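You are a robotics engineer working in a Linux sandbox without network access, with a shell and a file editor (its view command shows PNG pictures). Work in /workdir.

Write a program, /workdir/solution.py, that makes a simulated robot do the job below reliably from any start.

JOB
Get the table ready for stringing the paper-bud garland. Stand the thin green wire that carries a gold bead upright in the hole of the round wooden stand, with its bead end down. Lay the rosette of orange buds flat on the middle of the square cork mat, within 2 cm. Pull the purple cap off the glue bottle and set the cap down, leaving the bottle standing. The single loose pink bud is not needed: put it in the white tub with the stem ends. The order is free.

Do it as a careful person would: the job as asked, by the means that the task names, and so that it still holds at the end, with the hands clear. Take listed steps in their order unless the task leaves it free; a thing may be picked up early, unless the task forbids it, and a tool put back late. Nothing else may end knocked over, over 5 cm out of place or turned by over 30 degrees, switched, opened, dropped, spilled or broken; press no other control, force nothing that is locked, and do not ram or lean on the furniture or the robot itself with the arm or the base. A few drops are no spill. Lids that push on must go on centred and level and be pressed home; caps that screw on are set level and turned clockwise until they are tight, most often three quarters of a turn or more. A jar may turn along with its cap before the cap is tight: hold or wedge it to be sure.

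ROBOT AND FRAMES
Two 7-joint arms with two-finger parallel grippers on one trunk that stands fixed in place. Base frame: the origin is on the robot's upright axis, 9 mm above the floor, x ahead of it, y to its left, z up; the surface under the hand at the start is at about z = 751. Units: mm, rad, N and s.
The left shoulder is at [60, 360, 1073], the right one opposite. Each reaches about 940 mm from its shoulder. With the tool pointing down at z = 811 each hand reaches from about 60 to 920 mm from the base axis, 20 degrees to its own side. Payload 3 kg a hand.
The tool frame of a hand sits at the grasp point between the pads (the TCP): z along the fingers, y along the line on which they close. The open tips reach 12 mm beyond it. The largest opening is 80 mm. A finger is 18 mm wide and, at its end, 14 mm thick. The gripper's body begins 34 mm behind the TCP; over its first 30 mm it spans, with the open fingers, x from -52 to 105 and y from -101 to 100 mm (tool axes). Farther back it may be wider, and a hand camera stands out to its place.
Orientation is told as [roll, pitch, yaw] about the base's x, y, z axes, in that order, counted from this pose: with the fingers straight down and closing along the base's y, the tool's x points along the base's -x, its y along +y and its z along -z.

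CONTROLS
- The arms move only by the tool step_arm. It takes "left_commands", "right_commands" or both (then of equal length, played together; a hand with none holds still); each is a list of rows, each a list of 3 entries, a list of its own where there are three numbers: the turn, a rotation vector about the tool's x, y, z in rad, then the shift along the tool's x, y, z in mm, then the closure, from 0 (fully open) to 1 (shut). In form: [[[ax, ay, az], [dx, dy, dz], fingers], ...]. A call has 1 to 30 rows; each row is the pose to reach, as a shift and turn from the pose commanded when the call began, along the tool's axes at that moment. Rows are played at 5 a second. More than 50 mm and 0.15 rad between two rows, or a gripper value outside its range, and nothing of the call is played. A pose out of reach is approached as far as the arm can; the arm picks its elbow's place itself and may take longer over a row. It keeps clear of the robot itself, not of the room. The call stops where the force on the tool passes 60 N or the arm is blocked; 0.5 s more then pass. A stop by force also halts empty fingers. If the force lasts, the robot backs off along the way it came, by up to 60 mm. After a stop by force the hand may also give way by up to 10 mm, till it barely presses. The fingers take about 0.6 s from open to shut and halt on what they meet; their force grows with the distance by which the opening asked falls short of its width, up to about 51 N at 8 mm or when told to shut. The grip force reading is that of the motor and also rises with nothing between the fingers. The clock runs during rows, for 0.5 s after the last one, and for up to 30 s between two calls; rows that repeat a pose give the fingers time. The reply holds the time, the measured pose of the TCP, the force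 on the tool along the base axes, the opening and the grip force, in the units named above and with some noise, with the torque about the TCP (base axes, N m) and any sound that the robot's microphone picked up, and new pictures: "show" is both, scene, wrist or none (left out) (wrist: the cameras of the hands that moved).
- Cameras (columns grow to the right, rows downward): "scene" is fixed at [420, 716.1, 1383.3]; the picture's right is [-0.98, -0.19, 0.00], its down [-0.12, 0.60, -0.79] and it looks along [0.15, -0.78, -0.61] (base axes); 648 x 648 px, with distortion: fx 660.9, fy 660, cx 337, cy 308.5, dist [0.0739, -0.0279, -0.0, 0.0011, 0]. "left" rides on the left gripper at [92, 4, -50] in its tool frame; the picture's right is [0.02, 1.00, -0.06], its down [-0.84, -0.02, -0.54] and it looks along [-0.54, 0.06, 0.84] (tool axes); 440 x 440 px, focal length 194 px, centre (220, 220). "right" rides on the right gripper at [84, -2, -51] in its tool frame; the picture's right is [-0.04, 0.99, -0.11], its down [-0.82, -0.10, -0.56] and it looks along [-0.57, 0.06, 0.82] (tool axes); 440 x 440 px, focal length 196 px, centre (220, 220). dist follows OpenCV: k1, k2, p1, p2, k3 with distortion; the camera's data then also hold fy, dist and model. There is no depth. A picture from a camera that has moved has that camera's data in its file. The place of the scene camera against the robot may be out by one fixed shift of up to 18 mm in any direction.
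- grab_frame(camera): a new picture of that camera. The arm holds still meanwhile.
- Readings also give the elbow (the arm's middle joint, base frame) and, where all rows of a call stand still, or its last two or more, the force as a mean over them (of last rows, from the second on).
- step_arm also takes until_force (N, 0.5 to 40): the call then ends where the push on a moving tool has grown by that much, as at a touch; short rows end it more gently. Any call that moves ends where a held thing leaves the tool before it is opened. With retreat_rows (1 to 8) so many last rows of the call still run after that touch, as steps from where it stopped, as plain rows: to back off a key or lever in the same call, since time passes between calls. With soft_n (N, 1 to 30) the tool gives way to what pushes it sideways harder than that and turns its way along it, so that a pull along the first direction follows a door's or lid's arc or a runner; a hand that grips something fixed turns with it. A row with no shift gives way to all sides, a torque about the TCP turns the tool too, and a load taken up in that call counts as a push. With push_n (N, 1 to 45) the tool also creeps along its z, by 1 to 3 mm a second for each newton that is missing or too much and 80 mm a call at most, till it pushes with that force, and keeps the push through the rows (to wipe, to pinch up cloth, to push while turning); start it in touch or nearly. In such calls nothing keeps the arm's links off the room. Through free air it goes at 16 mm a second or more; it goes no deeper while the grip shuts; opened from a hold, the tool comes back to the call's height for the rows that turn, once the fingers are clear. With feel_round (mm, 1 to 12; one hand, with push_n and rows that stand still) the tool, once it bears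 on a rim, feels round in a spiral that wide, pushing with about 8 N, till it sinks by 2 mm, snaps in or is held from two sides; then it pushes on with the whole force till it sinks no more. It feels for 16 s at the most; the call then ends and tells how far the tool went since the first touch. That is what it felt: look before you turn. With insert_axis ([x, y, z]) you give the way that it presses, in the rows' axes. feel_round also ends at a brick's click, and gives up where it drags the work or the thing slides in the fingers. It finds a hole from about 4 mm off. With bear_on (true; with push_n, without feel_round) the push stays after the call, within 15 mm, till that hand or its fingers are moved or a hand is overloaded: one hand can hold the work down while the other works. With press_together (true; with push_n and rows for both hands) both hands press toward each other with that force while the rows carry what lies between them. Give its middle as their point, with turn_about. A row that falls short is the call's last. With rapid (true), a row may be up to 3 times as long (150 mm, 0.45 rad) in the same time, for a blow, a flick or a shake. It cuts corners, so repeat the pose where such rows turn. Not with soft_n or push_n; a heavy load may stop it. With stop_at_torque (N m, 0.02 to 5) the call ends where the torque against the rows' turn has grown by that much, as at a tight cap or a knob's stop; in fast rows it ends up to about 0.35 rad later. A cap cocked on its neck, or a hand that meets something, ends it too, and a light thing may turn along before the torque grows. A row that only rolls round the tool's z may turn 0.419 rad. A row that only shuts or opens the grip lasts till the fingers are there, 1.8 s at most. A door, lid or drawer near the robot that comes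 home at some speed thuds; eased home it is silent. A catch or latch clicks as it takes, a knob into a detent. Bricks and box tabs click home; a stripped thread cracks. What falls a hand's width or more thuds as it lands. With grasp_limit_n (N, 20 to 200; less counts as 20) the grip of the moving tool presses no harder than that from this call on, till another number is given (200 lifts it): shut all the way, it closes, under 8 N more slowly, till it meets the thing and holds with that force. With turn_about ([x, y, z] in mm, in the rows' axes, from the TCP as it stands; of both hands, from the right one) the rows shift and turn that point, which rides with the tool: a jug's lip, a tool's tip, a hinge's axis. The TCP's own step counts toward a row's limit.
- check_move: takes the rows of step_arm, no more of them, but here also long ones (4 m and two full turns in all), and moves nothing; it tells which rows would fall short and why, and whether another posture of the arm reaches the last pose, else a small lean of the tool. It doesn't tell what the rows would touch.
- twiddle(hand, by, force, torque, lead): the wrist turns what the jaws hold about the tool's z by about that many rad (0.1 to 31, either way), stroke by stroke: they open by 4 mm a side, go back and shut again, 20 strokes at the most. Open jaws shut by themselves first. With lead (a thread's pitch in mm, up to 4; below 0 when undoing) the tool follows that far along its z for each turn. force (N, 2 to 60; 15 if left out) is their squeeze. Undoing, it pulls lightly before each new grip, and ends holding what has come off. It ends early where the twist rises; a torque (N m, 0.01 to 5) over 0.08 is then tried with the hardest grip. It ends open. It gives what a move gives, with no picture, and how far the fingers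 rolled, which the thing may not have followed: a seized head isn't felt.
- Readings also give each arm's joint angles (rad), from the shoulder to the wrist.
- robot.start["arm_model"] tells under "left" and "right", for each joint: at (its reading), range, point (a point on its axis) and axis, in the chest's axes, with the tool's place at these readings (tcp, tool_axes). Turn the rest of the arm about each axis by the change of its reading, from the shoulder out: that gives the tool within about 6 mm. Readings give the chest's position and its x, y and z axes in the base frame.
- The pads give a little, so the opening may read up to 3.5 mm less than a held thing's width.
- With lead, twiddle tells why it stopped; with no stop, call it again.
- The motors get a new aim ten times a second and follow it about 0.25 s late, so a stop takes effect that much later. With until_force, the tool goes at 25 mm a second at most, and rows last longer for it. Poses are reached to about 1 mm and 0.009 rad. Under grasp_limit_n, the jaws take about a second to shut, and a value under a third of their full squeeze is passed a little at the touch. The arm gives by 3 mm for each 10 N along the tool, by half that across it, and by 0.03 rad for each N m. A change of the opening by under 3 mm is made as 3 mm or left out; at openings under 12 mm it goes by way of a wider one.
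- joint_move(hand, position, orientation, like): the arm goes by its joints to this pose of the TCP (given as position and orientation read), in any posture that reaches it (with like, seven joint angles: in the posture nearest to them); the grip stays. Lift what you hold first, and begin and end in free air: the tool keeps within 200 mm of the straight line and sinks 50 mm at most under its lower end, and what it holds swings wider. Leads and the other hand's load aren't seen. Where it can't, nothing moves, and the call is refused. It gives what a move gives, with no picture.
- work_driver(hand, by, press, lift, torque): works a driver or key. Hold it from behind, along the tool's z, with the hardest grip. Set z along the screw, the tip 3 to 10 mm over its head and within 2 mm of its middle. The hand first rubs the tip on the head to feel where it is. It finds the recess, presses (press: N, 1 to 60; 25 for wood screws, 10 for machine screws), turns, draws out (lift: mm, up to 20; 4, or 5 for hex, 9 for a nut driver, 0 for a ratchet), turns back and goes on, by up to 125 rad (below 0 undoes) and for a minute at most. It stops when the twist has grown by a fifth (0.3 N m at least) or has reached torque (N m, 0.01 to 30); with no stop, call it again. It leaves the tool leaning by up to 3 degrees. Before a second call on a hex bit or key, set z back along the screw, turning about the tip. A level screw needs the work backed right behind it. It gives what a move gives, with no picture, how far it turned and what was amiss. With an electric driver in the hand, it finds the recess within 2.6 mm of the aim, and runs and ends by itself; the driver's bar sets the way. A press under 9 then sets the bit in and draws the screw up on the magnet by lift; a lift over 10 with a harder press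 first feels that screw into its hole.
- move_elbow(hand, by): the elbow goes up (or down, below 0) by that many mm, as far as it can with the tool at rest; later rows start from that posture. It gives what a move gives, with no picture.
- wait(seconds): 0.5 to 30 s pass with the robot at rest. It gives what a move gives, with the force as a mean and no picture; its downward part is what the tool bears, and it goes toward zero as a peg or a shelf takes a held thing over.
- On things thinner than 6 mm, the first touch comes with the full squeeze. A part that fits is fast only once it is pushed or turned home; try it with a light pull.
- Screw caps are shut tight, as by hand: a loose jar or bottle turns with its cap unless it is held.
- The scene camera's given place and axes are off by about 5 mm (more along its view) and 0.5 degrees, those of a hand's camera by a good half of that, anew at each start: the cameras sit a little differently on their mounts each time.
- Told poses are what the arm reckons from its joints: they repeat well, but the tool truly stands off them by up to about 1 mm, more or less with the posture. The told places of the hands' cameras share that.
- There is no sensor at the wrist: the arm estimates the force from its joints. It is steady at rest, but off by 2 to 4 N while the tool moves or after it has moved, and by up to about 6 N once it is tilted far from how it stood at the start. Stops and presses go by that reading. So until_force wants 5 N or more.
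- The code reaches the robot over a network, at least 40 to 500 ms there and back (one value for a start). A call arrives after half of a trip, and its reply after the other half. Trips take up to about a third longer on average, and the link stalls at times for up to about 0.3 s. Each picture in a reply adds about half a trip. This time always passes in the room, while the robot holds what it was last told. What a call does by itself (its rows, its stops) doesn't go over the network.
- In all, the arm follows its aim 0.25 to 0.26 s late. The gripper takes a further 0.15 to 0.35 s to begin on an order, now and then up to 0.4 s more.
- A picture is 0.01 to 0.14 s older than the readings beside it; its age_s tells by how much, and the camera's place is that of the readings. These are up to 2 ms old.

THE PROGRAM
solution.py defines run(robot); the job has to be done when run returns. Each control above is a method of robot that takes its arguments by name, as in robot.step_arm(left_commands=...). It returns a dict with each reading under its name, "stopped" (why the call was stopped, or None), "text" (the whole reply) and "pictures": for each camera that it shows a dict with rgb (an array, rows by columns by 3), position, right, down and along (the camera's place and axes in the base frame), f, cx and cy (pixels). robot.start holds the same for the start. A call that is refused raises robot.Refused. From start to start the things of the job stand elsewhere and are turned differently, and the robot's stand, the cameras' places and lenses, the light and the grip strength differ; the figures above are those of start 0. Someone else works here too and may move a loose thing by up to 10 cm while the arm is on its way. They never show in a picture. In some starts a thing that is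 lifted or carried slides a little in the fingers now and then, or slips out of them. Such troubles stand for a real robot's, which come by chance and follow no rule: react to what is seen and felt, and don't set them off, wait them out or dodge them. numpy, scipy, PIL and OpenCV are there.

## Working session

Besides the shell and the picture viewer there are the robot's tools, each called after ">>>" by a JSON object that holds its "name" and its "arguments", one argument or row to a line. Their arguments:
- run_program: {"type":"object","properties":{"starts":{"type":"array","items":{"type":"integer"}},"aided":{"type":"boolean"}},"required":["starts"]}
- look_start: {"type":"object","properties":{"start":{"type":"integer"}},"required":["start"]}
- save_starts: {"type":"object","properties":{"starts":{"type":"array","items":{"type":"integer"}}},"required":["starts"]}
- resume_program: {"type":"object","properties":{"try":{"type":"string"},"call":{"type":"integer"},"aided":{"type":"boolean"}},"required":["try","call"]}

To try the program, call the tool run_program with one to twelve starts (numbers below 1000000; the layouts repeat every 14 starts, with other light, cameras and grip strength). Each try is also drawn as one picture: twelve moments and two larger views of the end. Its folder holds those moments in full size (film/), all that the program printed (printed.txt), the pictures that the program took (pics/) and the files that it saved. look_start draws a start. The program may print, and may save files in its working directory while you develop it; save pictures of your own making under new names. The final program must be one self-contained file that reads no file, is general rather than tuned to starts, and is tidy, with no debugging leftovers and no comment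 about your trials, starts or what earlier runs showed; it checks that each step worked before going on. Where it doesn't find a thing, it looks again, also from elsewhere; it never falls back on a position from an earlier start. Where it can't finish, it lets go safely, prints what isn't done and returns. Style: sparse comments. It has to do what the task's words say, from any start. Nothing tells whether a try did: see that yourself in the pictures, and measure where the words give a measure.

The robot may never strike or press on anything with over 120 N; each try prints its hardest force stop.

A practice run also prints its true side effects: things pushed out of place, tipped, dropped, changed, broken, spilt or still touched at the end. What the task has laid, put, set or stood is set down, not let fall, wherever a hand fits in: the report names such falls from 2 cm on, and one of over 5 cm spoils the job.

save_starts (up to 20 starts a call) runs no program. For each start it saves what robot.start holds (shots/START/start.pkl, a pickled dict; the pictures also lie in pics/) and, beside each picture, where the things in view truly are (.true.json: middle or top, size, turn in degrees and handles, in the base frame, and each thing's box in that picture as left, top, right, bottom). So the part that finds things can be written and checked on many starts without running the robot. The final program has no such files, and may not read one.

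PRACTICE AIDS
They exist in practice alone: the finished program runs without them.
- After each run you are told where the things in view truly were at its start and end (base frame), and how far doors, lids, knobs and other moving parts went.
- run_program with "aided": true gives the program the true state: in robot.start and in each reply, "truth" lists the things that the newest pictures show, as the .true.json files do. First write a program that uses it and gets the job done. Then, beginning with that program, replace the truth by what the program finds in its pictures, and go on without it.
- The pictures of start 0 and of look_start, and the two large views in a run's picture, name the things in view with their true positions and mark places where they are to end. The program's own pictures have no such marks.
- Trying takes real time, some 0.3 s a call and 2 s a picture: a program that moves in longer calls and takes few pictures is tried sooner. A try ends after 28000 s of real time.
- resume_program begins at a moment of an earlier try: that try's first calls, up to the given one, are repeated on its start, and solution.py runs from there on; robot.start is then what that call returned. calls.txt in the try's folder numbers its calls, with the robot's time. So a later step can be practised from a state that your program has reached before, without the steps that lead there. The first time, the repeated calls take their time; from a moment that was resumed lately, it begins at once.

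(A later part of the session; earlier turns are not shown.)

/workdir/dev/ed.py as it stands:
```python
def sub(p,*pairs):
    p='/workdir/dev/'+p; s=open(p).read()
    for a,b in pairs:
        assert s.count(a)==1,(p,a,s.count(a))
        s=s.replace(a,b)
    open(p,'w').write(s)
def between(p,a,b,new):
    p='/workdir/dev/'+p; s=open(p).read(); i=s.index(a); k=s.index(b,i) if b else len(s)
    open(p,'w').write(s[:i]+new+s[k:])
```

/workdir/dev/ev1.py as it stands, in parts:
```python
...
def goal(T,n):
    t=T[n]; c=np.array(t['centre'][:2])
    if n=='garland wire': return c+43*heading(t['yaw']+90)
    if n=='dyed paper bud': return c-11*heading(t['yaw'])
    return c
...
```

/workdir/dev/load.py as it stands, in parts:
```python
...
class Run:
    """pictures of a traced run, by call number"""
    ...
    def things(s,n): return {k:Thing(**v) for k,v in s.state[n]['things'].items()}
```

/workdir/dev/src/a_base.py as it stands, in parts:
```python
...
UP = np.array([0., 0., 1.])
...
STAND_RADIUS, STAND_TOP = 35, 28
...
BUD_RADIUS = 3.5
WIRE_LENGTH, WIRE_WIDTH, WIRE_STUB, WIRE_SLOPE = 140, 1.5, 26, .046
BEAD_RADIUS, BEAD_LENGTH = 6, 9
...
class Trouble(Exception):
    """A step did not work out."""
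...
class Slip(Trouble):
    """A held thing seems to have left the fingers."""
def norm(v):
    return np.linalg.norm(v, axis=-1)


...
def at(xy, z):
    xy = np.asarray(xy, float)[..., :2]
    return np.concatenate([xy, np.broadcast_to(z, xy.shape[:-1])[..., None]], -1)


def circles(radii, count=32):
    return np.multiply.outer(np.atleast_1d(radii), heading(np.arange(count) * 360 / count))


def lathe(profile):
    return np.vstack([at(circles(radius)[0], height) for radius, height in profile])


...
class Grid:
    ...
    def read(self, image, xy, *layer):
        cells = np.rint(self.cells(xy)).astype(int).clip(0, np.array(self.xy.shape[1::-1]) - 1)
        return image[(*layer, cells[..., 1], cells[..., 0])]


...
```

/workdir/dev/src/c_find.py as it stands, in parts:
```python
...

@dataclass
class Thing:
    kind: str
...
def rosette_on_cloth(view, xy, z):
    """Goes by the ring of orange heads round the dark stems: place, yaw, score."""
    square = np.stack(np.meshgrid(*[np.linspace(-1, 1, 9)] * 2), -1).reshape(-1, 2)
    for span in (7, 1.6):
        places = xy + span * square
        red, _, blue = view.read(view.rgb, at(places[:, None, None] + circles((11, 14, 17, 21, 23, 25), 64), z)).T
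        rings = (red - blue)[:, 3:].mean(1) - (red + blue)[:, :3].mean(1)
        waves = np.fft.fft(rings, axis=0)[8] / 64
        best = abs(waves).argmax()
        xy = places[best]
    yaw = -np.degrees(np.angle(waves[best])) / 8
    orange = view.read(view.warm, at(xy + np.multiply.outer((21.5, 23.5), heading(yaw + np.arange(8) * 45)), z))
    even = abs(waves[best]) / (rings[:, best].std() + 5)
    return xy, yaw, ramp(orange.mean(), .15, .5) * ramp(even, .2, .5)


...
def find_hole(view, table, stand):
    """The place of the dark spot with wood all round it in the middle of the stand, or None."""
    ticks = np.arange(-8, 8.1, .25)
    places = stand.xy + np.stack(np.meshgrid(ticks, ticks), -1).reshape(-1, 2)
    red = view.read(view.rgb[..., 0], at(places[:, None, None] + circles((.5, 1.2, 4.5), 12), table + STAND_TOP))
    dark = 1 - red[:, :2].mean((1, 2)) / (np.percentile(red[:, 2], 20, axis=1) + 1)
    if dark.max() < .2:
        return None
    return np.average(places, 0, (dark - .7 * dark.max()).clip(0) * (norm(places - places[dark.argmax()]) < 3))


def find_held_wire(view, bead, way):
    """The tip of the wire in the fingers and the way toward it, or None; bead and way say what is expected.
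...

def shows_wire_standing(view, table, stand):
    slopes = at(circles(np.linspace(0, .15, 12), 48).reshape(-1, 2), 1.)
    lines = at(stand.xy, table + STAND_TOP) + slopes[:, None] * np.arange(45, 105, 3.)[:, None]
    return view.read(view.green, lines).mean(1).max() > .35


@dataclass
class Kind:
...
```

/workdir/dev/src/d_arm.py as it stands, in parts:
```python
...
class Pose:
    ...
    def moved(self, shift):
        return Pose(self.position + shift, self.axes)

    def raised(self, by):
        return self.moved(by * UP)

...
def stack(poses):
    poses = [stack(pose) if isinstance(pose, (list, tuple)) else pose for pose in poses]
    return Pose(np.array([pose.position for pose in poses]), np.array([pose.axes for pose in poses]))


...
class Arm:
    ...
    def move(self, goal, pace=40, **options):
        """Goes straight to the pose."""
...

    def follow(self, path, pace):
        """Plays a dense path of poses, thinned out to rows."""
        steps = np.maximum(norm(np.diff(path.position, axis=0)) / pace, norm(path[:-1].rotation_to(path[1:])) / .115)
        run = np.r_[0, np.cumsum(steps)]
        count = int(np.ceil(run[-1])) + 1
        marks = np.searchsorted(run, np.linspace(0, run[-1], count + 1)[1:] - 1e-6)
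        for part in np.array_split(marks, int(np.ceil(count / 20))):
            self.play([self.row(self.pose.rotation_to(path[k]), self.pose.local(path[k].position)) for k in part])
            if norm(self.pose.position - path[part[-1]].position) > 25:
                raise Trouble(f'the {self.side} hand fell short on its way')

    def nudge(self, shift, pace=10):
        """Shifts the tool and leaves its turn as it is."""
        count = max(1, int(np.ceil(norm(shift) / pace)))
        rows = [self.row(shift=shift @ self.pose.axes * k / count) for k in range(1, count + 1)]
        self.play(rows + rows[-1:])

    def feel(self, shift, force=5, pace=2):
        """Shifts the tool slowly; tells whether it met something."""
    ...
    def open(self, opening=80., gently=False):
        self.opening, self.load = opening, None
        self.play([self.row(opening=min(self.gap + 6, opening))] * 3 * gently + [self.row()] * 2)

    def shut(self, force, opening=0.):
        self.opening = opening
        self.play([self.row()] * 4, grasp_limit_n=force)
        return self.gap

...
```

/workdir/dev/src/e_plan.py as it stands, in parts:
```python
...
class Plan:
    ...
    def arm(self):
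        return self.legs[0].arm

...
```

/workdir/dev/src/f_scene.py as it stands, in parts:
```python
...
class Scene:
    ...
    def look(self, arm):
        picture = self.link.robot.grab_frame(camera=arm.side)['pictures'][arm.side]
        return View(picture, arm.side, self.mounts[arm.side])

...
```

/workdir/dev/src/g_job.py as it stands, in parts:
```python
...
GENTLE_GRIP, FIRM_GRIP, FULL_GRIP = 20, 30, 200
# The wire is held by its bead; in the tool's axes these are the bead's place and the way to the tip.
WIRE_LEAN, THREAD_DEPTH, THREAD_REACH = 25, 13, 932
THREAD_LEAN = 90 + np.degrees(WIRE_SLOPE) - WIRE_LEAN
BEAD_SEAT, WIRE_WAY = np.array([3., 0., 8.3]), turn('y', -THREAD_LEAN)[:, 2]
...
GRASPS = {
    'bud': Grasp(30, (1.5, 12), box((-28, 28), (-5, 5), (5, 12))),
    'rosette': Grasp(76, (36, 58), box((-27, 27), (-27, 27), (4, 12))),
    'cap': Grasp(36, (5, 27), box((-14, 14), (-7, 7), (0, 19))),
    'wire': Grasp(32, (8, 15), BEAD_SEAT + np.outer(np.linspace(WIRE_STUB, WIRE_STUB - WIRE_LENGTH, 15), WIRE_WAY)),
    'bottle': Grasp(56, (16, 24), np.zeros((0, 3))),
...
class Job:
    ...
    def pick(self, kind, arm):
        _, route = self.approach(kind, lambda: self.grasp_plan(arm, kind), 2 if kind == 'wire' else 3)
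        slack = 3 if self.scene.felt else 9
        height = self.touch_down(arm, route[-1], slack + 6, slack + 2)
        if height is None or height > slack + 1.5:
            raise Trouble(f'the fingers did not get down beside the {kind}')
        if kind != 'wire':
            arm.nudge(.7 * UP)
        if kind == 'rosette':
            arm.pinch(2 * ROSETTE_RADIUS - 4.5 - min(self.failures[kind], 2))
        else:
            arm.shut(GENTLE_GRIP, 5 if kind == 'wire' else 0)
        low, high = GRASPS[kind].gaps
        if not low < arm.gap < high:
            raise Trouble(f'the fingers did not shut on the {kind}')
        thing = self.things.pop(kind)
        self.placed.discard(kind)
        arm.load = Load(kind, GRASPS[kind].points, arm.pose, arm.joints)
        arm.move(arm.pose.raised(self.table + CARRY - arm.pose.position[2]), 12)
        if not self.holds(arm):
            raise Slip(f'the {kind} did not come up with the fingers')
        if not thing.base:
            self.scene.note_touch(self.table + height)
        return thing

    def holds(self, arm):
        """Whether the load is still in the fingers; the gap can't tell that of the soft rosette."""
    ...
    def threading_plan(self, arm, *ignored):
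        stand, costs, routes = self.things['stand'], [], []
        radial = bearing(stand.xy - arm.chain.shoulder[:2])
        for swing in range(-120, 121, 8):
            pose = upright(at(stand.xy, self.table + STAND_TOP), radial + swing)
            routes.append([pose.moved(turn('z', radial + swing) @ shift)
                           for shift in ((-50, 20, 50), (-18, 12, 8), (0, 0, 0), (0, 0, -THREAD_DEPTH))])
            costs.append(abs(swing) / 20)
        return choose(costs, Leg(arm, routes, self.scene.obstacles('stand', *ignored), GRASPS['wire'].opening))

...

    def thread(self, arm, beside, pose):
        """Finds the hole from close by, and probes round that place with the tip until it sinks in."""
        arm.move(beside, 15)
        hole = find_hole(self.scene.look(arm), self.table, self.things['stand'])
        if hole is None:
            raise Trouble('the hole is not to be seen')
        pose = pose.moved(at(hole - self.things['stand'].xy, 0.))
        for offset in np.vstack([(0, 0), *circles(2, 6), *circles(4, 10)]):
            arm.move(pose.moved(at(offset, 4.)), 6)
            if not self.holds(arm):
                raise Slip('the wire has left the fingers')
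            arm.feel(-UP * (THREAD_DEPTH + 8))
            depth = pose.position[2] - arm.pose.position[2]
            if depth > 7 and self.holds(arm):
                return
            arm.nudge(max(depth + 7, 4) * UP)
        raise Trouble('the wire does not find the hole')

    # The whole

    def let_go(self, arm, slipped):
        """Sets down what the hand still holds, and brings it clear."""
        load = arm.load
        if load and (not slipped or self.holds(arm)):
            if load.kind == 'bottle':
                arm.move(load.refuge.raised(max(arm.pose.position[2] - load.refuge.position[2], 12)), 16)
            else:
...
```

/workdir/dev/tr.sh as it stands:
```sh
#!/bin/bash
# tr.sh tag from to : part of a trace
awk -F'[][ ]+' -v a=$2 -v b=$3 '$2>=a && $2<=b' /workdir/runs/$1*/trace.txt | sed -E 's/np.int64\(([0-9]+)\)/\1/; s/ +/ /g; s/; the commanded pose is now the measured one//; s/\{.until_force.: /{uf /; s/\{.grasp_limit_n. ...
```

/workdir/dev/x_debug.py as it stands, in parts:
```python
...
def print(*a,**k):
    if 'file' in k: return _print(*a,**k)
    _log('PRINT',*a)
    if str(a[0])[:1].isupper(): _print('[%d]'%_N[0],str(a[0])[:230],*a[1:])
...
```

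```bash
cd /workdir && cat > /tmp/e.py <<'E'
import sys; sys.path.insert(0,'/workdir/dev')
from ed import *
sub('src/a_base.py',("140, 1.5, 26","140, 1.33, 26"))
between('src/c_find.py','def shows_wire_standing','@dataclass\nclass Kind','''def shows_wire_standing(view, table, stand):
    slopes = at(square(.16, 65), 1.)
    lines = at(stand.xy, table + STAND_TOP) + slopes[:, None, None] * np.linspace(24, 108, 32).reshape(4, -1, 1)
    return view.read(view.green, lines).mean(2).min(1).max() > .5


''')
sub('src/c_find.py',("""    ticks = np.arange(-8, 8.1, .25)
    places = stand.xy + np.stack(np.meshgrid(ticks, ticks), -1).reshape(-1, 2)
""","    places = stand.xy + square(8, 65)\n"),
("    square = np.stack(np.meshgrid(*[np.linspace(-1, 1, 9)] * 2), -1).reshape(-1, 2)\n",""),("xy + span * square","xy + square(span, 9)"))
sub('src/a_base.py',("def lathe(","""def square(half, count):
    return np.stack(np.meshgrid(*[np.linspace(-half, half, count)] * 2), -1).reshape(-1, 2)


def lathe("""))
between('src/g_job.py','    def thread(','    # The whole','''    def wire_tip(self, arm, view):
        pose = arm.pose
        found = self.holds(arm) and find_held_wire(view, pose.position + pose.axes @ BEAD_SEAT, pose.axes @ WIRE_WAY)
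        if not found or found[1] @ -UP < np.cos(np.radians(MOST_WIRE_TILT)):
            raise Slip('the wire has slipped in the fingers')
        return found[0]

    def thread(self, arm, beside, pose):
        """Sets the tip over the hole by eye, and probes round that place until it sinks in."""
        for offset in PROBES:
            arm.move(beside, 15)
            view = self.scene.look(arm)
            tip, hole = self.wire_tip(arm, view), find_hole(view, self.table, self.things['stand'])
            if hole is None:
                raise Trouble('the hole is not to be seen')
            self.things['stand'].xy = hole
            arm.settle(arm.pose.moved(at(hole + offset - tip[:2], 0.)))
            arm.feel(UP * (pose.position[2] - THREAD_DEPTH - 4 - arm.pose.position[2]))
            depth = pose.position[2] - arm.pose.position[2]
            if depth > 7:
                self.wire_tip(arm, self.scene.look(arm))
                return
            arm.nudge(max(depth + 10, 6) * UP)
        raise Trouble('the wire does not find the hole')

''')
sub('src/g_job.py',("(-18, 12, 8)","(-24, 10, 12)"),("WIRE_LEAN, THREAD_DEPTH, THREAD_REACH = 25, 13, 932","WIRE_LEAN, MOST_WIRE_TILT, THREAD_DEPTH, THREAD_REACH = 25, 10, 13, 932\nPROBES = np.vstack([(0, 0), *circles(1.2, 6), *circles(2.4, 12)])"),
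("""        else:
            arm.shut(GENTLE_GRIP, 5 if kind == 'wire' else 0)
        low, high = GRASPS[kind].gaps
        if not low < arm.gap < high:
            raise Trouble(f'the fingers did not shut on the {kind}')
""","""        else:
            arm.shut(GENTLE_GRIP, 5 if kind == 'wire' else 0)
        low, high = GRASPS[kind].gaps
        if not low < arm.gap < high:
            raise Trouble(f'the fingers did not shut on the {kind}')
        if kind == 'wire':
            arm.shut(FULL_GRIP)
"""))
sub('src/d_arm.py',("    def follow(","""    def settle(self, goal):
        \"\"\"Goes to the pose as exactly as the arm can; it makes no move at all for a very small step.\"\"\"
        self.move(goal.raised(2), 10)
        for height in (0, 2, 0):
            if norm((self.pose.position - goal.position)[:2]) > .4:
                self.move(goal.raised(height), 10)

    def follow("""))
E
python /tmp/e.py; cat > /tmp/a.py <<'E'
import sys,re; sys.path.insert(0,'/workdir/dev')
from load import *
for d in sorted(glob.glob('/workdir/runs/028*')+glob.glob('/workdir/runs/030*')):
    R=Run(os.path.basename(d)); t=open(d+'/trace.txt').read(); m=re.search(r'\[ *(\d+) +\d+\] +< hole',t)
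    if not m: continue
    n=min(k for k in R.files if k>int(m[1])); st=R.things(n)['stand']; st.xy=find_hole(R.view(int(m[1])),R.state[n]['table'],st)
    print(d[-10:],n,shows_wire_standing(R.view(n),R.state[n]['table'],st),R.state[n]['truth']['wire'][2])
E
python /tmp/a.py; f() { dev/tr.sh $1 $2 $3 150| grep -v "locate [mtrsw]\|locate bud\|truth \(tub\|mat\|bud\)\|holds"; }; f 030_start0 104 114; f 030_start0 124 165 | grep -v "^1[2-9][0-9] [lr] [0-9]* \["; echo; f 030_start7 86 95; f 030_start7 107 119; f 030_start5 197 203
```

```text
28_start13 171 False 0
028_start2 192 False 0
028_start9 157 False 0
030_start0 242 False 108
030_start1 145 False 0
30_start18 157 False 0
030_start3 128 False 106
030_start5 187 False 93
030_start6 146 False 0
030_start7 212 False 0
030_start8 134 False 0
104 r 17 [ 581.7 -156.3 939.8] gap 37.7 0.1 F [-1.1 -2.5 2.2] 
105 r 2 [ 582.4 -155.6 938.6] gap 37.7 0.1 F [-1.4 -2. 2.3] 
106 r 10 {uf 10} [ 581.2 -138.6 873.5] gap 37.7 0.0 F [-0.7 -1.2 2.3] 
107 r 4 {gl 200} [ 581.5 -138.7 873.8] gap 10.8 50.9 F [ 0.9 -1.8 3. ] 
107 truth cap [581.0, -139.0, 867.0] 63.0 0 
107 < cap_rest_plan right ('right', 23.8, 3, [1.3, 0.6, -0.9, 2.6, 0.7, 0.0, 0.6]) (0.3s)
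108 r 17 [ 581.3 -139.1 905. ] gap 10.8 51.2 F [-1.2 -0.7 -0.2] heard: pop
108 truth cap [581.0, -140.0, 898.0] 63.0 0 
110 r 17 [ 538.1 -209.8 888.3] gap 9.0 51.0 F [-1.5 -1. 0.8] 
110 truth cap [534.0, -208.0, 879.0] -10.0 36 inhand [ 1.1 -0.3 10.3]
111 r 17 [ 531.7 -344.3 973. ] gap 0.0 39.1 F [ 1.3 -0.7 0.4] stopped in row 15 (right hand): the held thing left the tool heard: thud
111 truth cap [583.0, -441.0, 756.0] -144.0 93 inhand [-74.1 -6.2 231.4]
111 PRINT Could not take the cap off the bottle: the right hand stopped in row 15 (right hand): the held thing left the tool.
111 >> recover
112 r 5 [ 531.8 -344.3 973.1] gap 30.0 0.1 F [ 1.2 -0.8 0.5] 
112 truth cap [583.0, -441.0, 756.0] -143.0 92 
113 r 4 [ 534.1 -333.1 1016.8] gap 30.0 0.1 F [-0.3 0.1 -0.3] 
114 l 5 [ 581.5 -136.7 813.6] gap 66.5 0.1 F [-1.9 -3.7 -0.1] 
126 < locate bottle ([582.1, -139.1], 0.0, 0, 1.0) (0.1s)
126 < locate cap ([584.9, -441.8], 124.3, 0, 0.45) (0.0s)
126 >> uncap
126 < grasp_plan left cap None (0.0s)
126 < grasp_plan right cap ('right', 95.3, 4, [-0.2, 0.2, 0.0, 2.3, -0.0, 0.6, 1.3]) (0.1s)
126 < grasp_plan right cap ('right', 95.3, 4, [-0.2, 0.2, 0.0, 2.3, -0.0, 0.6, 1.3]) (0.1s)
129 < locate cap ([585.1, -441.6], 127.5, 0, 0.53) (0.0s)
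131 < locate cap None (0.0s)
133 < locate cap ([584.9, -441.7], 127.3, 0, 0.56) (0.0s)
135 < locate cap None (0.0s)
137 < locate cap ([585.3, -441.8], 126.7, 0, 0.54) (0.0s)
140 r 7 {uf 5} [ 585.3 -441.2 763.5] gap 35.7 0.0 F [ 0.2 -0.4 1.5] TOUCH
140 < touch_down right 0.0 (2.8s)
142 r 4 {gl 20} [ 585.5 -442.4 764.7] gap 11.8 19.2 F [-1.5 0. 1.4] 
142 truth cap [585.0, -441.0, 756.0] -173.0 93 
143 truth cap [584.0, -441.0, 805.0] -173.0 93 inhand [ 1. -0.9 8.4]
143 < cap_rest_plan right ('right', 16.7, 34, [0.2, 0.3, -0.1, 2.5, 0.1, 0.3, 1.6]) (0.2s)
144 truth cap [520.0, -299.0, 797.0] 177.0 93 inhand [ 1.3 -0. 7.9]
145 truth cap [520.0, -298.0, 775.0] 177.0 93 inhand [1.3 0. 8.2]
146 r 14 {uf 5} [ 520.1 -299.7 764.2] gap 11.8 19.6 F [0.1 0.4 1.6] TOUCH
146 truth cap [520.0, -299.0, 756.0] 178.0 92 inhand [ 0.7 -0.1 8.2]
146 < touch_down right 0.7 (5.6s)
147 truth cap [520.0, -299.0, 756.0] 177.0 92 
150 < locate cap ([520.8, -298.8], 91.9, 0, 1.0) (0.0s)
150 >> survey
158 < locate bottle ([582.4, -138.9], 0.0, 0, 0.99) (0.1s)
158 < locate cap ([520.6, -299.2], 89.9, 0, 1.0) (0.0s)
158 >> stand_wire
158 >> draw_stand_nearer
158 < drawing_plan left stand None (0.1s)
158 < drawing_plan right stand ('right', 75.0, 374, [-0.1, 1.2, 0.6, 1.2, -0.5, 0.2, -3.4]) (0.8s)
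158 < drawing_plan right stand ('right', 75.0, 374, [-0.1, 1.2, 0.6, 1.2, -0.5, 0.2, -3.4]) (0.8s)
164 r 7 {uf 10} [900. -79.4 779. ] gap 79.9 0.1 F [-0.3 -1.4 2.8] 

86 r 2 [ 471.2 -224.2 954.2] gap 36.7 0.1 F [-1.2 -0.6 -0.1] 
87 r 10 {uf 10} [ 469.9 -207.2 887.8] gap 36.7 0.0 F [ 0.9 0.1 -1.2] 
88 r 4 {gl 200} [ 470. -207.3 887.8] gap 10.1 32.6 F [ 1.9 0. -1. ] 
88 truth cap [470.0, -207.0, 882.0] 87.0 1 
88 < cap_rest_plan right ('right', 20.9, 0, [-0.0, 0.4, 0.0, 2.2, -0.0, 1.0, -3.1]) (0.1s)
89 r 17 [ 470.6 -207.4 919.6] gap 10.1 33.3 F [0.5 0.5 0.7] heard: pop
89 truth cap [470.0, -207.0, 913.0] 87.0 1 
91 r 20 [ 516.4 -336.9 947.2] gap 0.0 25.0 F [ 0.7 -0.8 0.6] stopped in row 14 (right hand): the held thing left the tool heard: thud
91 truth cap [669.0, -252.0, 771.0] 104.0 93 inhand [ 197. -103.7 109.5]
91 PRINT Could not take the cap off the bottle: the right hand stopped in row 14 (right hand): the held thing left the tool.
91 >> recover
92 r 5 [ 516.3 -336.9 947.1] gap 29.9 0.2 F [ 0.4 -0.6 0.6] 
93 r 4 [ 533.6 -339.7 989.1] gap 29.9 0.1 F [0. 0.5 0.8] 
94 l 5 [ 469.7 -205.3 828.3] gap 65.5 0.1 F [-1. 0.7 7.3] 
95 l 4 [ 465. -160.6 832.5] gap 65.5 0.1 F [-0.4 1.1 6.7] 
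107 l 11 [ 400.7 430.5 1084.5] gap 79.6 0.1 F [-1.8 -0.1 0.4] 
107 r 11 [ 399.7 -430.1 1085.4] gap 80.1 0.0 F [-0.8 0.6 -0.7] 
107 < locate bottle ([471.3, -206.2], 0.0, 0, 0.8) (0.1s)
107 < locate cap ([674.3, -251.6], -173.2, 0, 0.71) (0.0s)
107 >> uncap
107 < grasp_plan left cap None (0.0s)
107 < grasp_plan right cap ('right', 27.1, 4, [0.2, 0.4, -0.0, 1.9, 0.0, 0.8, 0.5]) (0.1s)
107 < grasp_plan right cap ('right', 27.1, 4, [0.2, 0.4, -0.0, 1.9, 0.0, 0.8, 0.5]) (0.1s)
108 r 11 [ 673.7 -251.2 918. ] gap 36.7 0.1 F [ 0.1 1.1 -0.9] 
109 r 2 [ 675.1 -251.7 915.8] gap 36.7 0.1 F [ 2. -0.7 -0.5] 
110 < locate cap ([672.9, -251.2], -171.7, 0, 0.81) (0.0s)
111 r 4 [ 672.7 -251.5 827.5] gap 36.7 0.1 F [ 0.6 -0.3 -0.4] 
112 < locate cap ([672.2, -251.1], -172.1, 0, 1.0) (0.0s)
113 r 2 [ 672.6 -250.8 799.3] gap 36.7 0.0 F [ 1. -0.3 -0.4] 
114 < locate cap ([672.2, -250.9], -174.5, 0, 1.0) (0.0s)
115 r 2 [ 673.3 -250.6 791.8] gap 36.7 0.1 F [ 1.3 0.7 11.7] 
116 r 1 [ 673.6 -250.7 791.8] gap 36.9 0.1 F [ 1.3 2.5 18.8] 
117 r 10 {uf 5} [ 674.5 -250.8 792. ] gap 36.7 0.4 F [1.2 0.8 2.7] TOUCH
118 r 10 {uf 5} [ 674.8 -250.9 792.1] gap 36.7 0.1 F [ 0.2 -0.7 -0.1] TOUCH
118 < touch_down right 13.8 (8.9s)
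118 PRINT Could not take the cap off the bottle: the fingers did not get down beside the cap.
118 >> recover
119 r 5 [ 673.8 -250.9 791.9] gap 66.8 0.1 F [ 0.8 -0.6 -0.4] 
198 l 5 [442.5 135. 791.3] gap 32.0 0.0 F [ 2.1 -0.1 0.4] 
199 l 7 {uf 5} [442.7 135. 782.9] gap 32.0 0.1 F [ 1.1 -0.2 2.4] TOUCH
199 < touch_down left -0.1 (3.7s)
200 l 4 {gl 20} [442.8 134.9 782.9] gap 11.3 20.9 F [ 1.4 -0.4 1.7] 
201 l 5 [442.7 135.5 830.2] gap 11.3 20.7 F [ 1.7 -0.8 0.5] 
201 truth wire [402.0, 131.0, 820.0] -85.0 93 inhand [41.4 -0.9 -8. ]
201 < threading_plan left ('left', 16.2, 4, [0.4, 1.0, -0.0, 1.1, 1.1, 1.6, 0.9]) (0.1s)
201 PRINT Could not stand the wire in its hole: there is no clear way for the left hand.
201 >> recover
202 l 4 [442.6 134.9 855.2] gap 11.3 21.0 F [ 1.3 -0.6 -0.1] 
202 truth wire [402.0, 131.0, 844.0] -85.0 93 inhand [41.7 -0.3 -7. ]
203 l 3 [442.5 134.6 828. ] gap 11.3 21.3 F [ 1.6 -1. 1.2] 
203 truth wire [402.0, 131.0, 817.0] -85.0 93 inhand [41.5 -0. -7.2]
```

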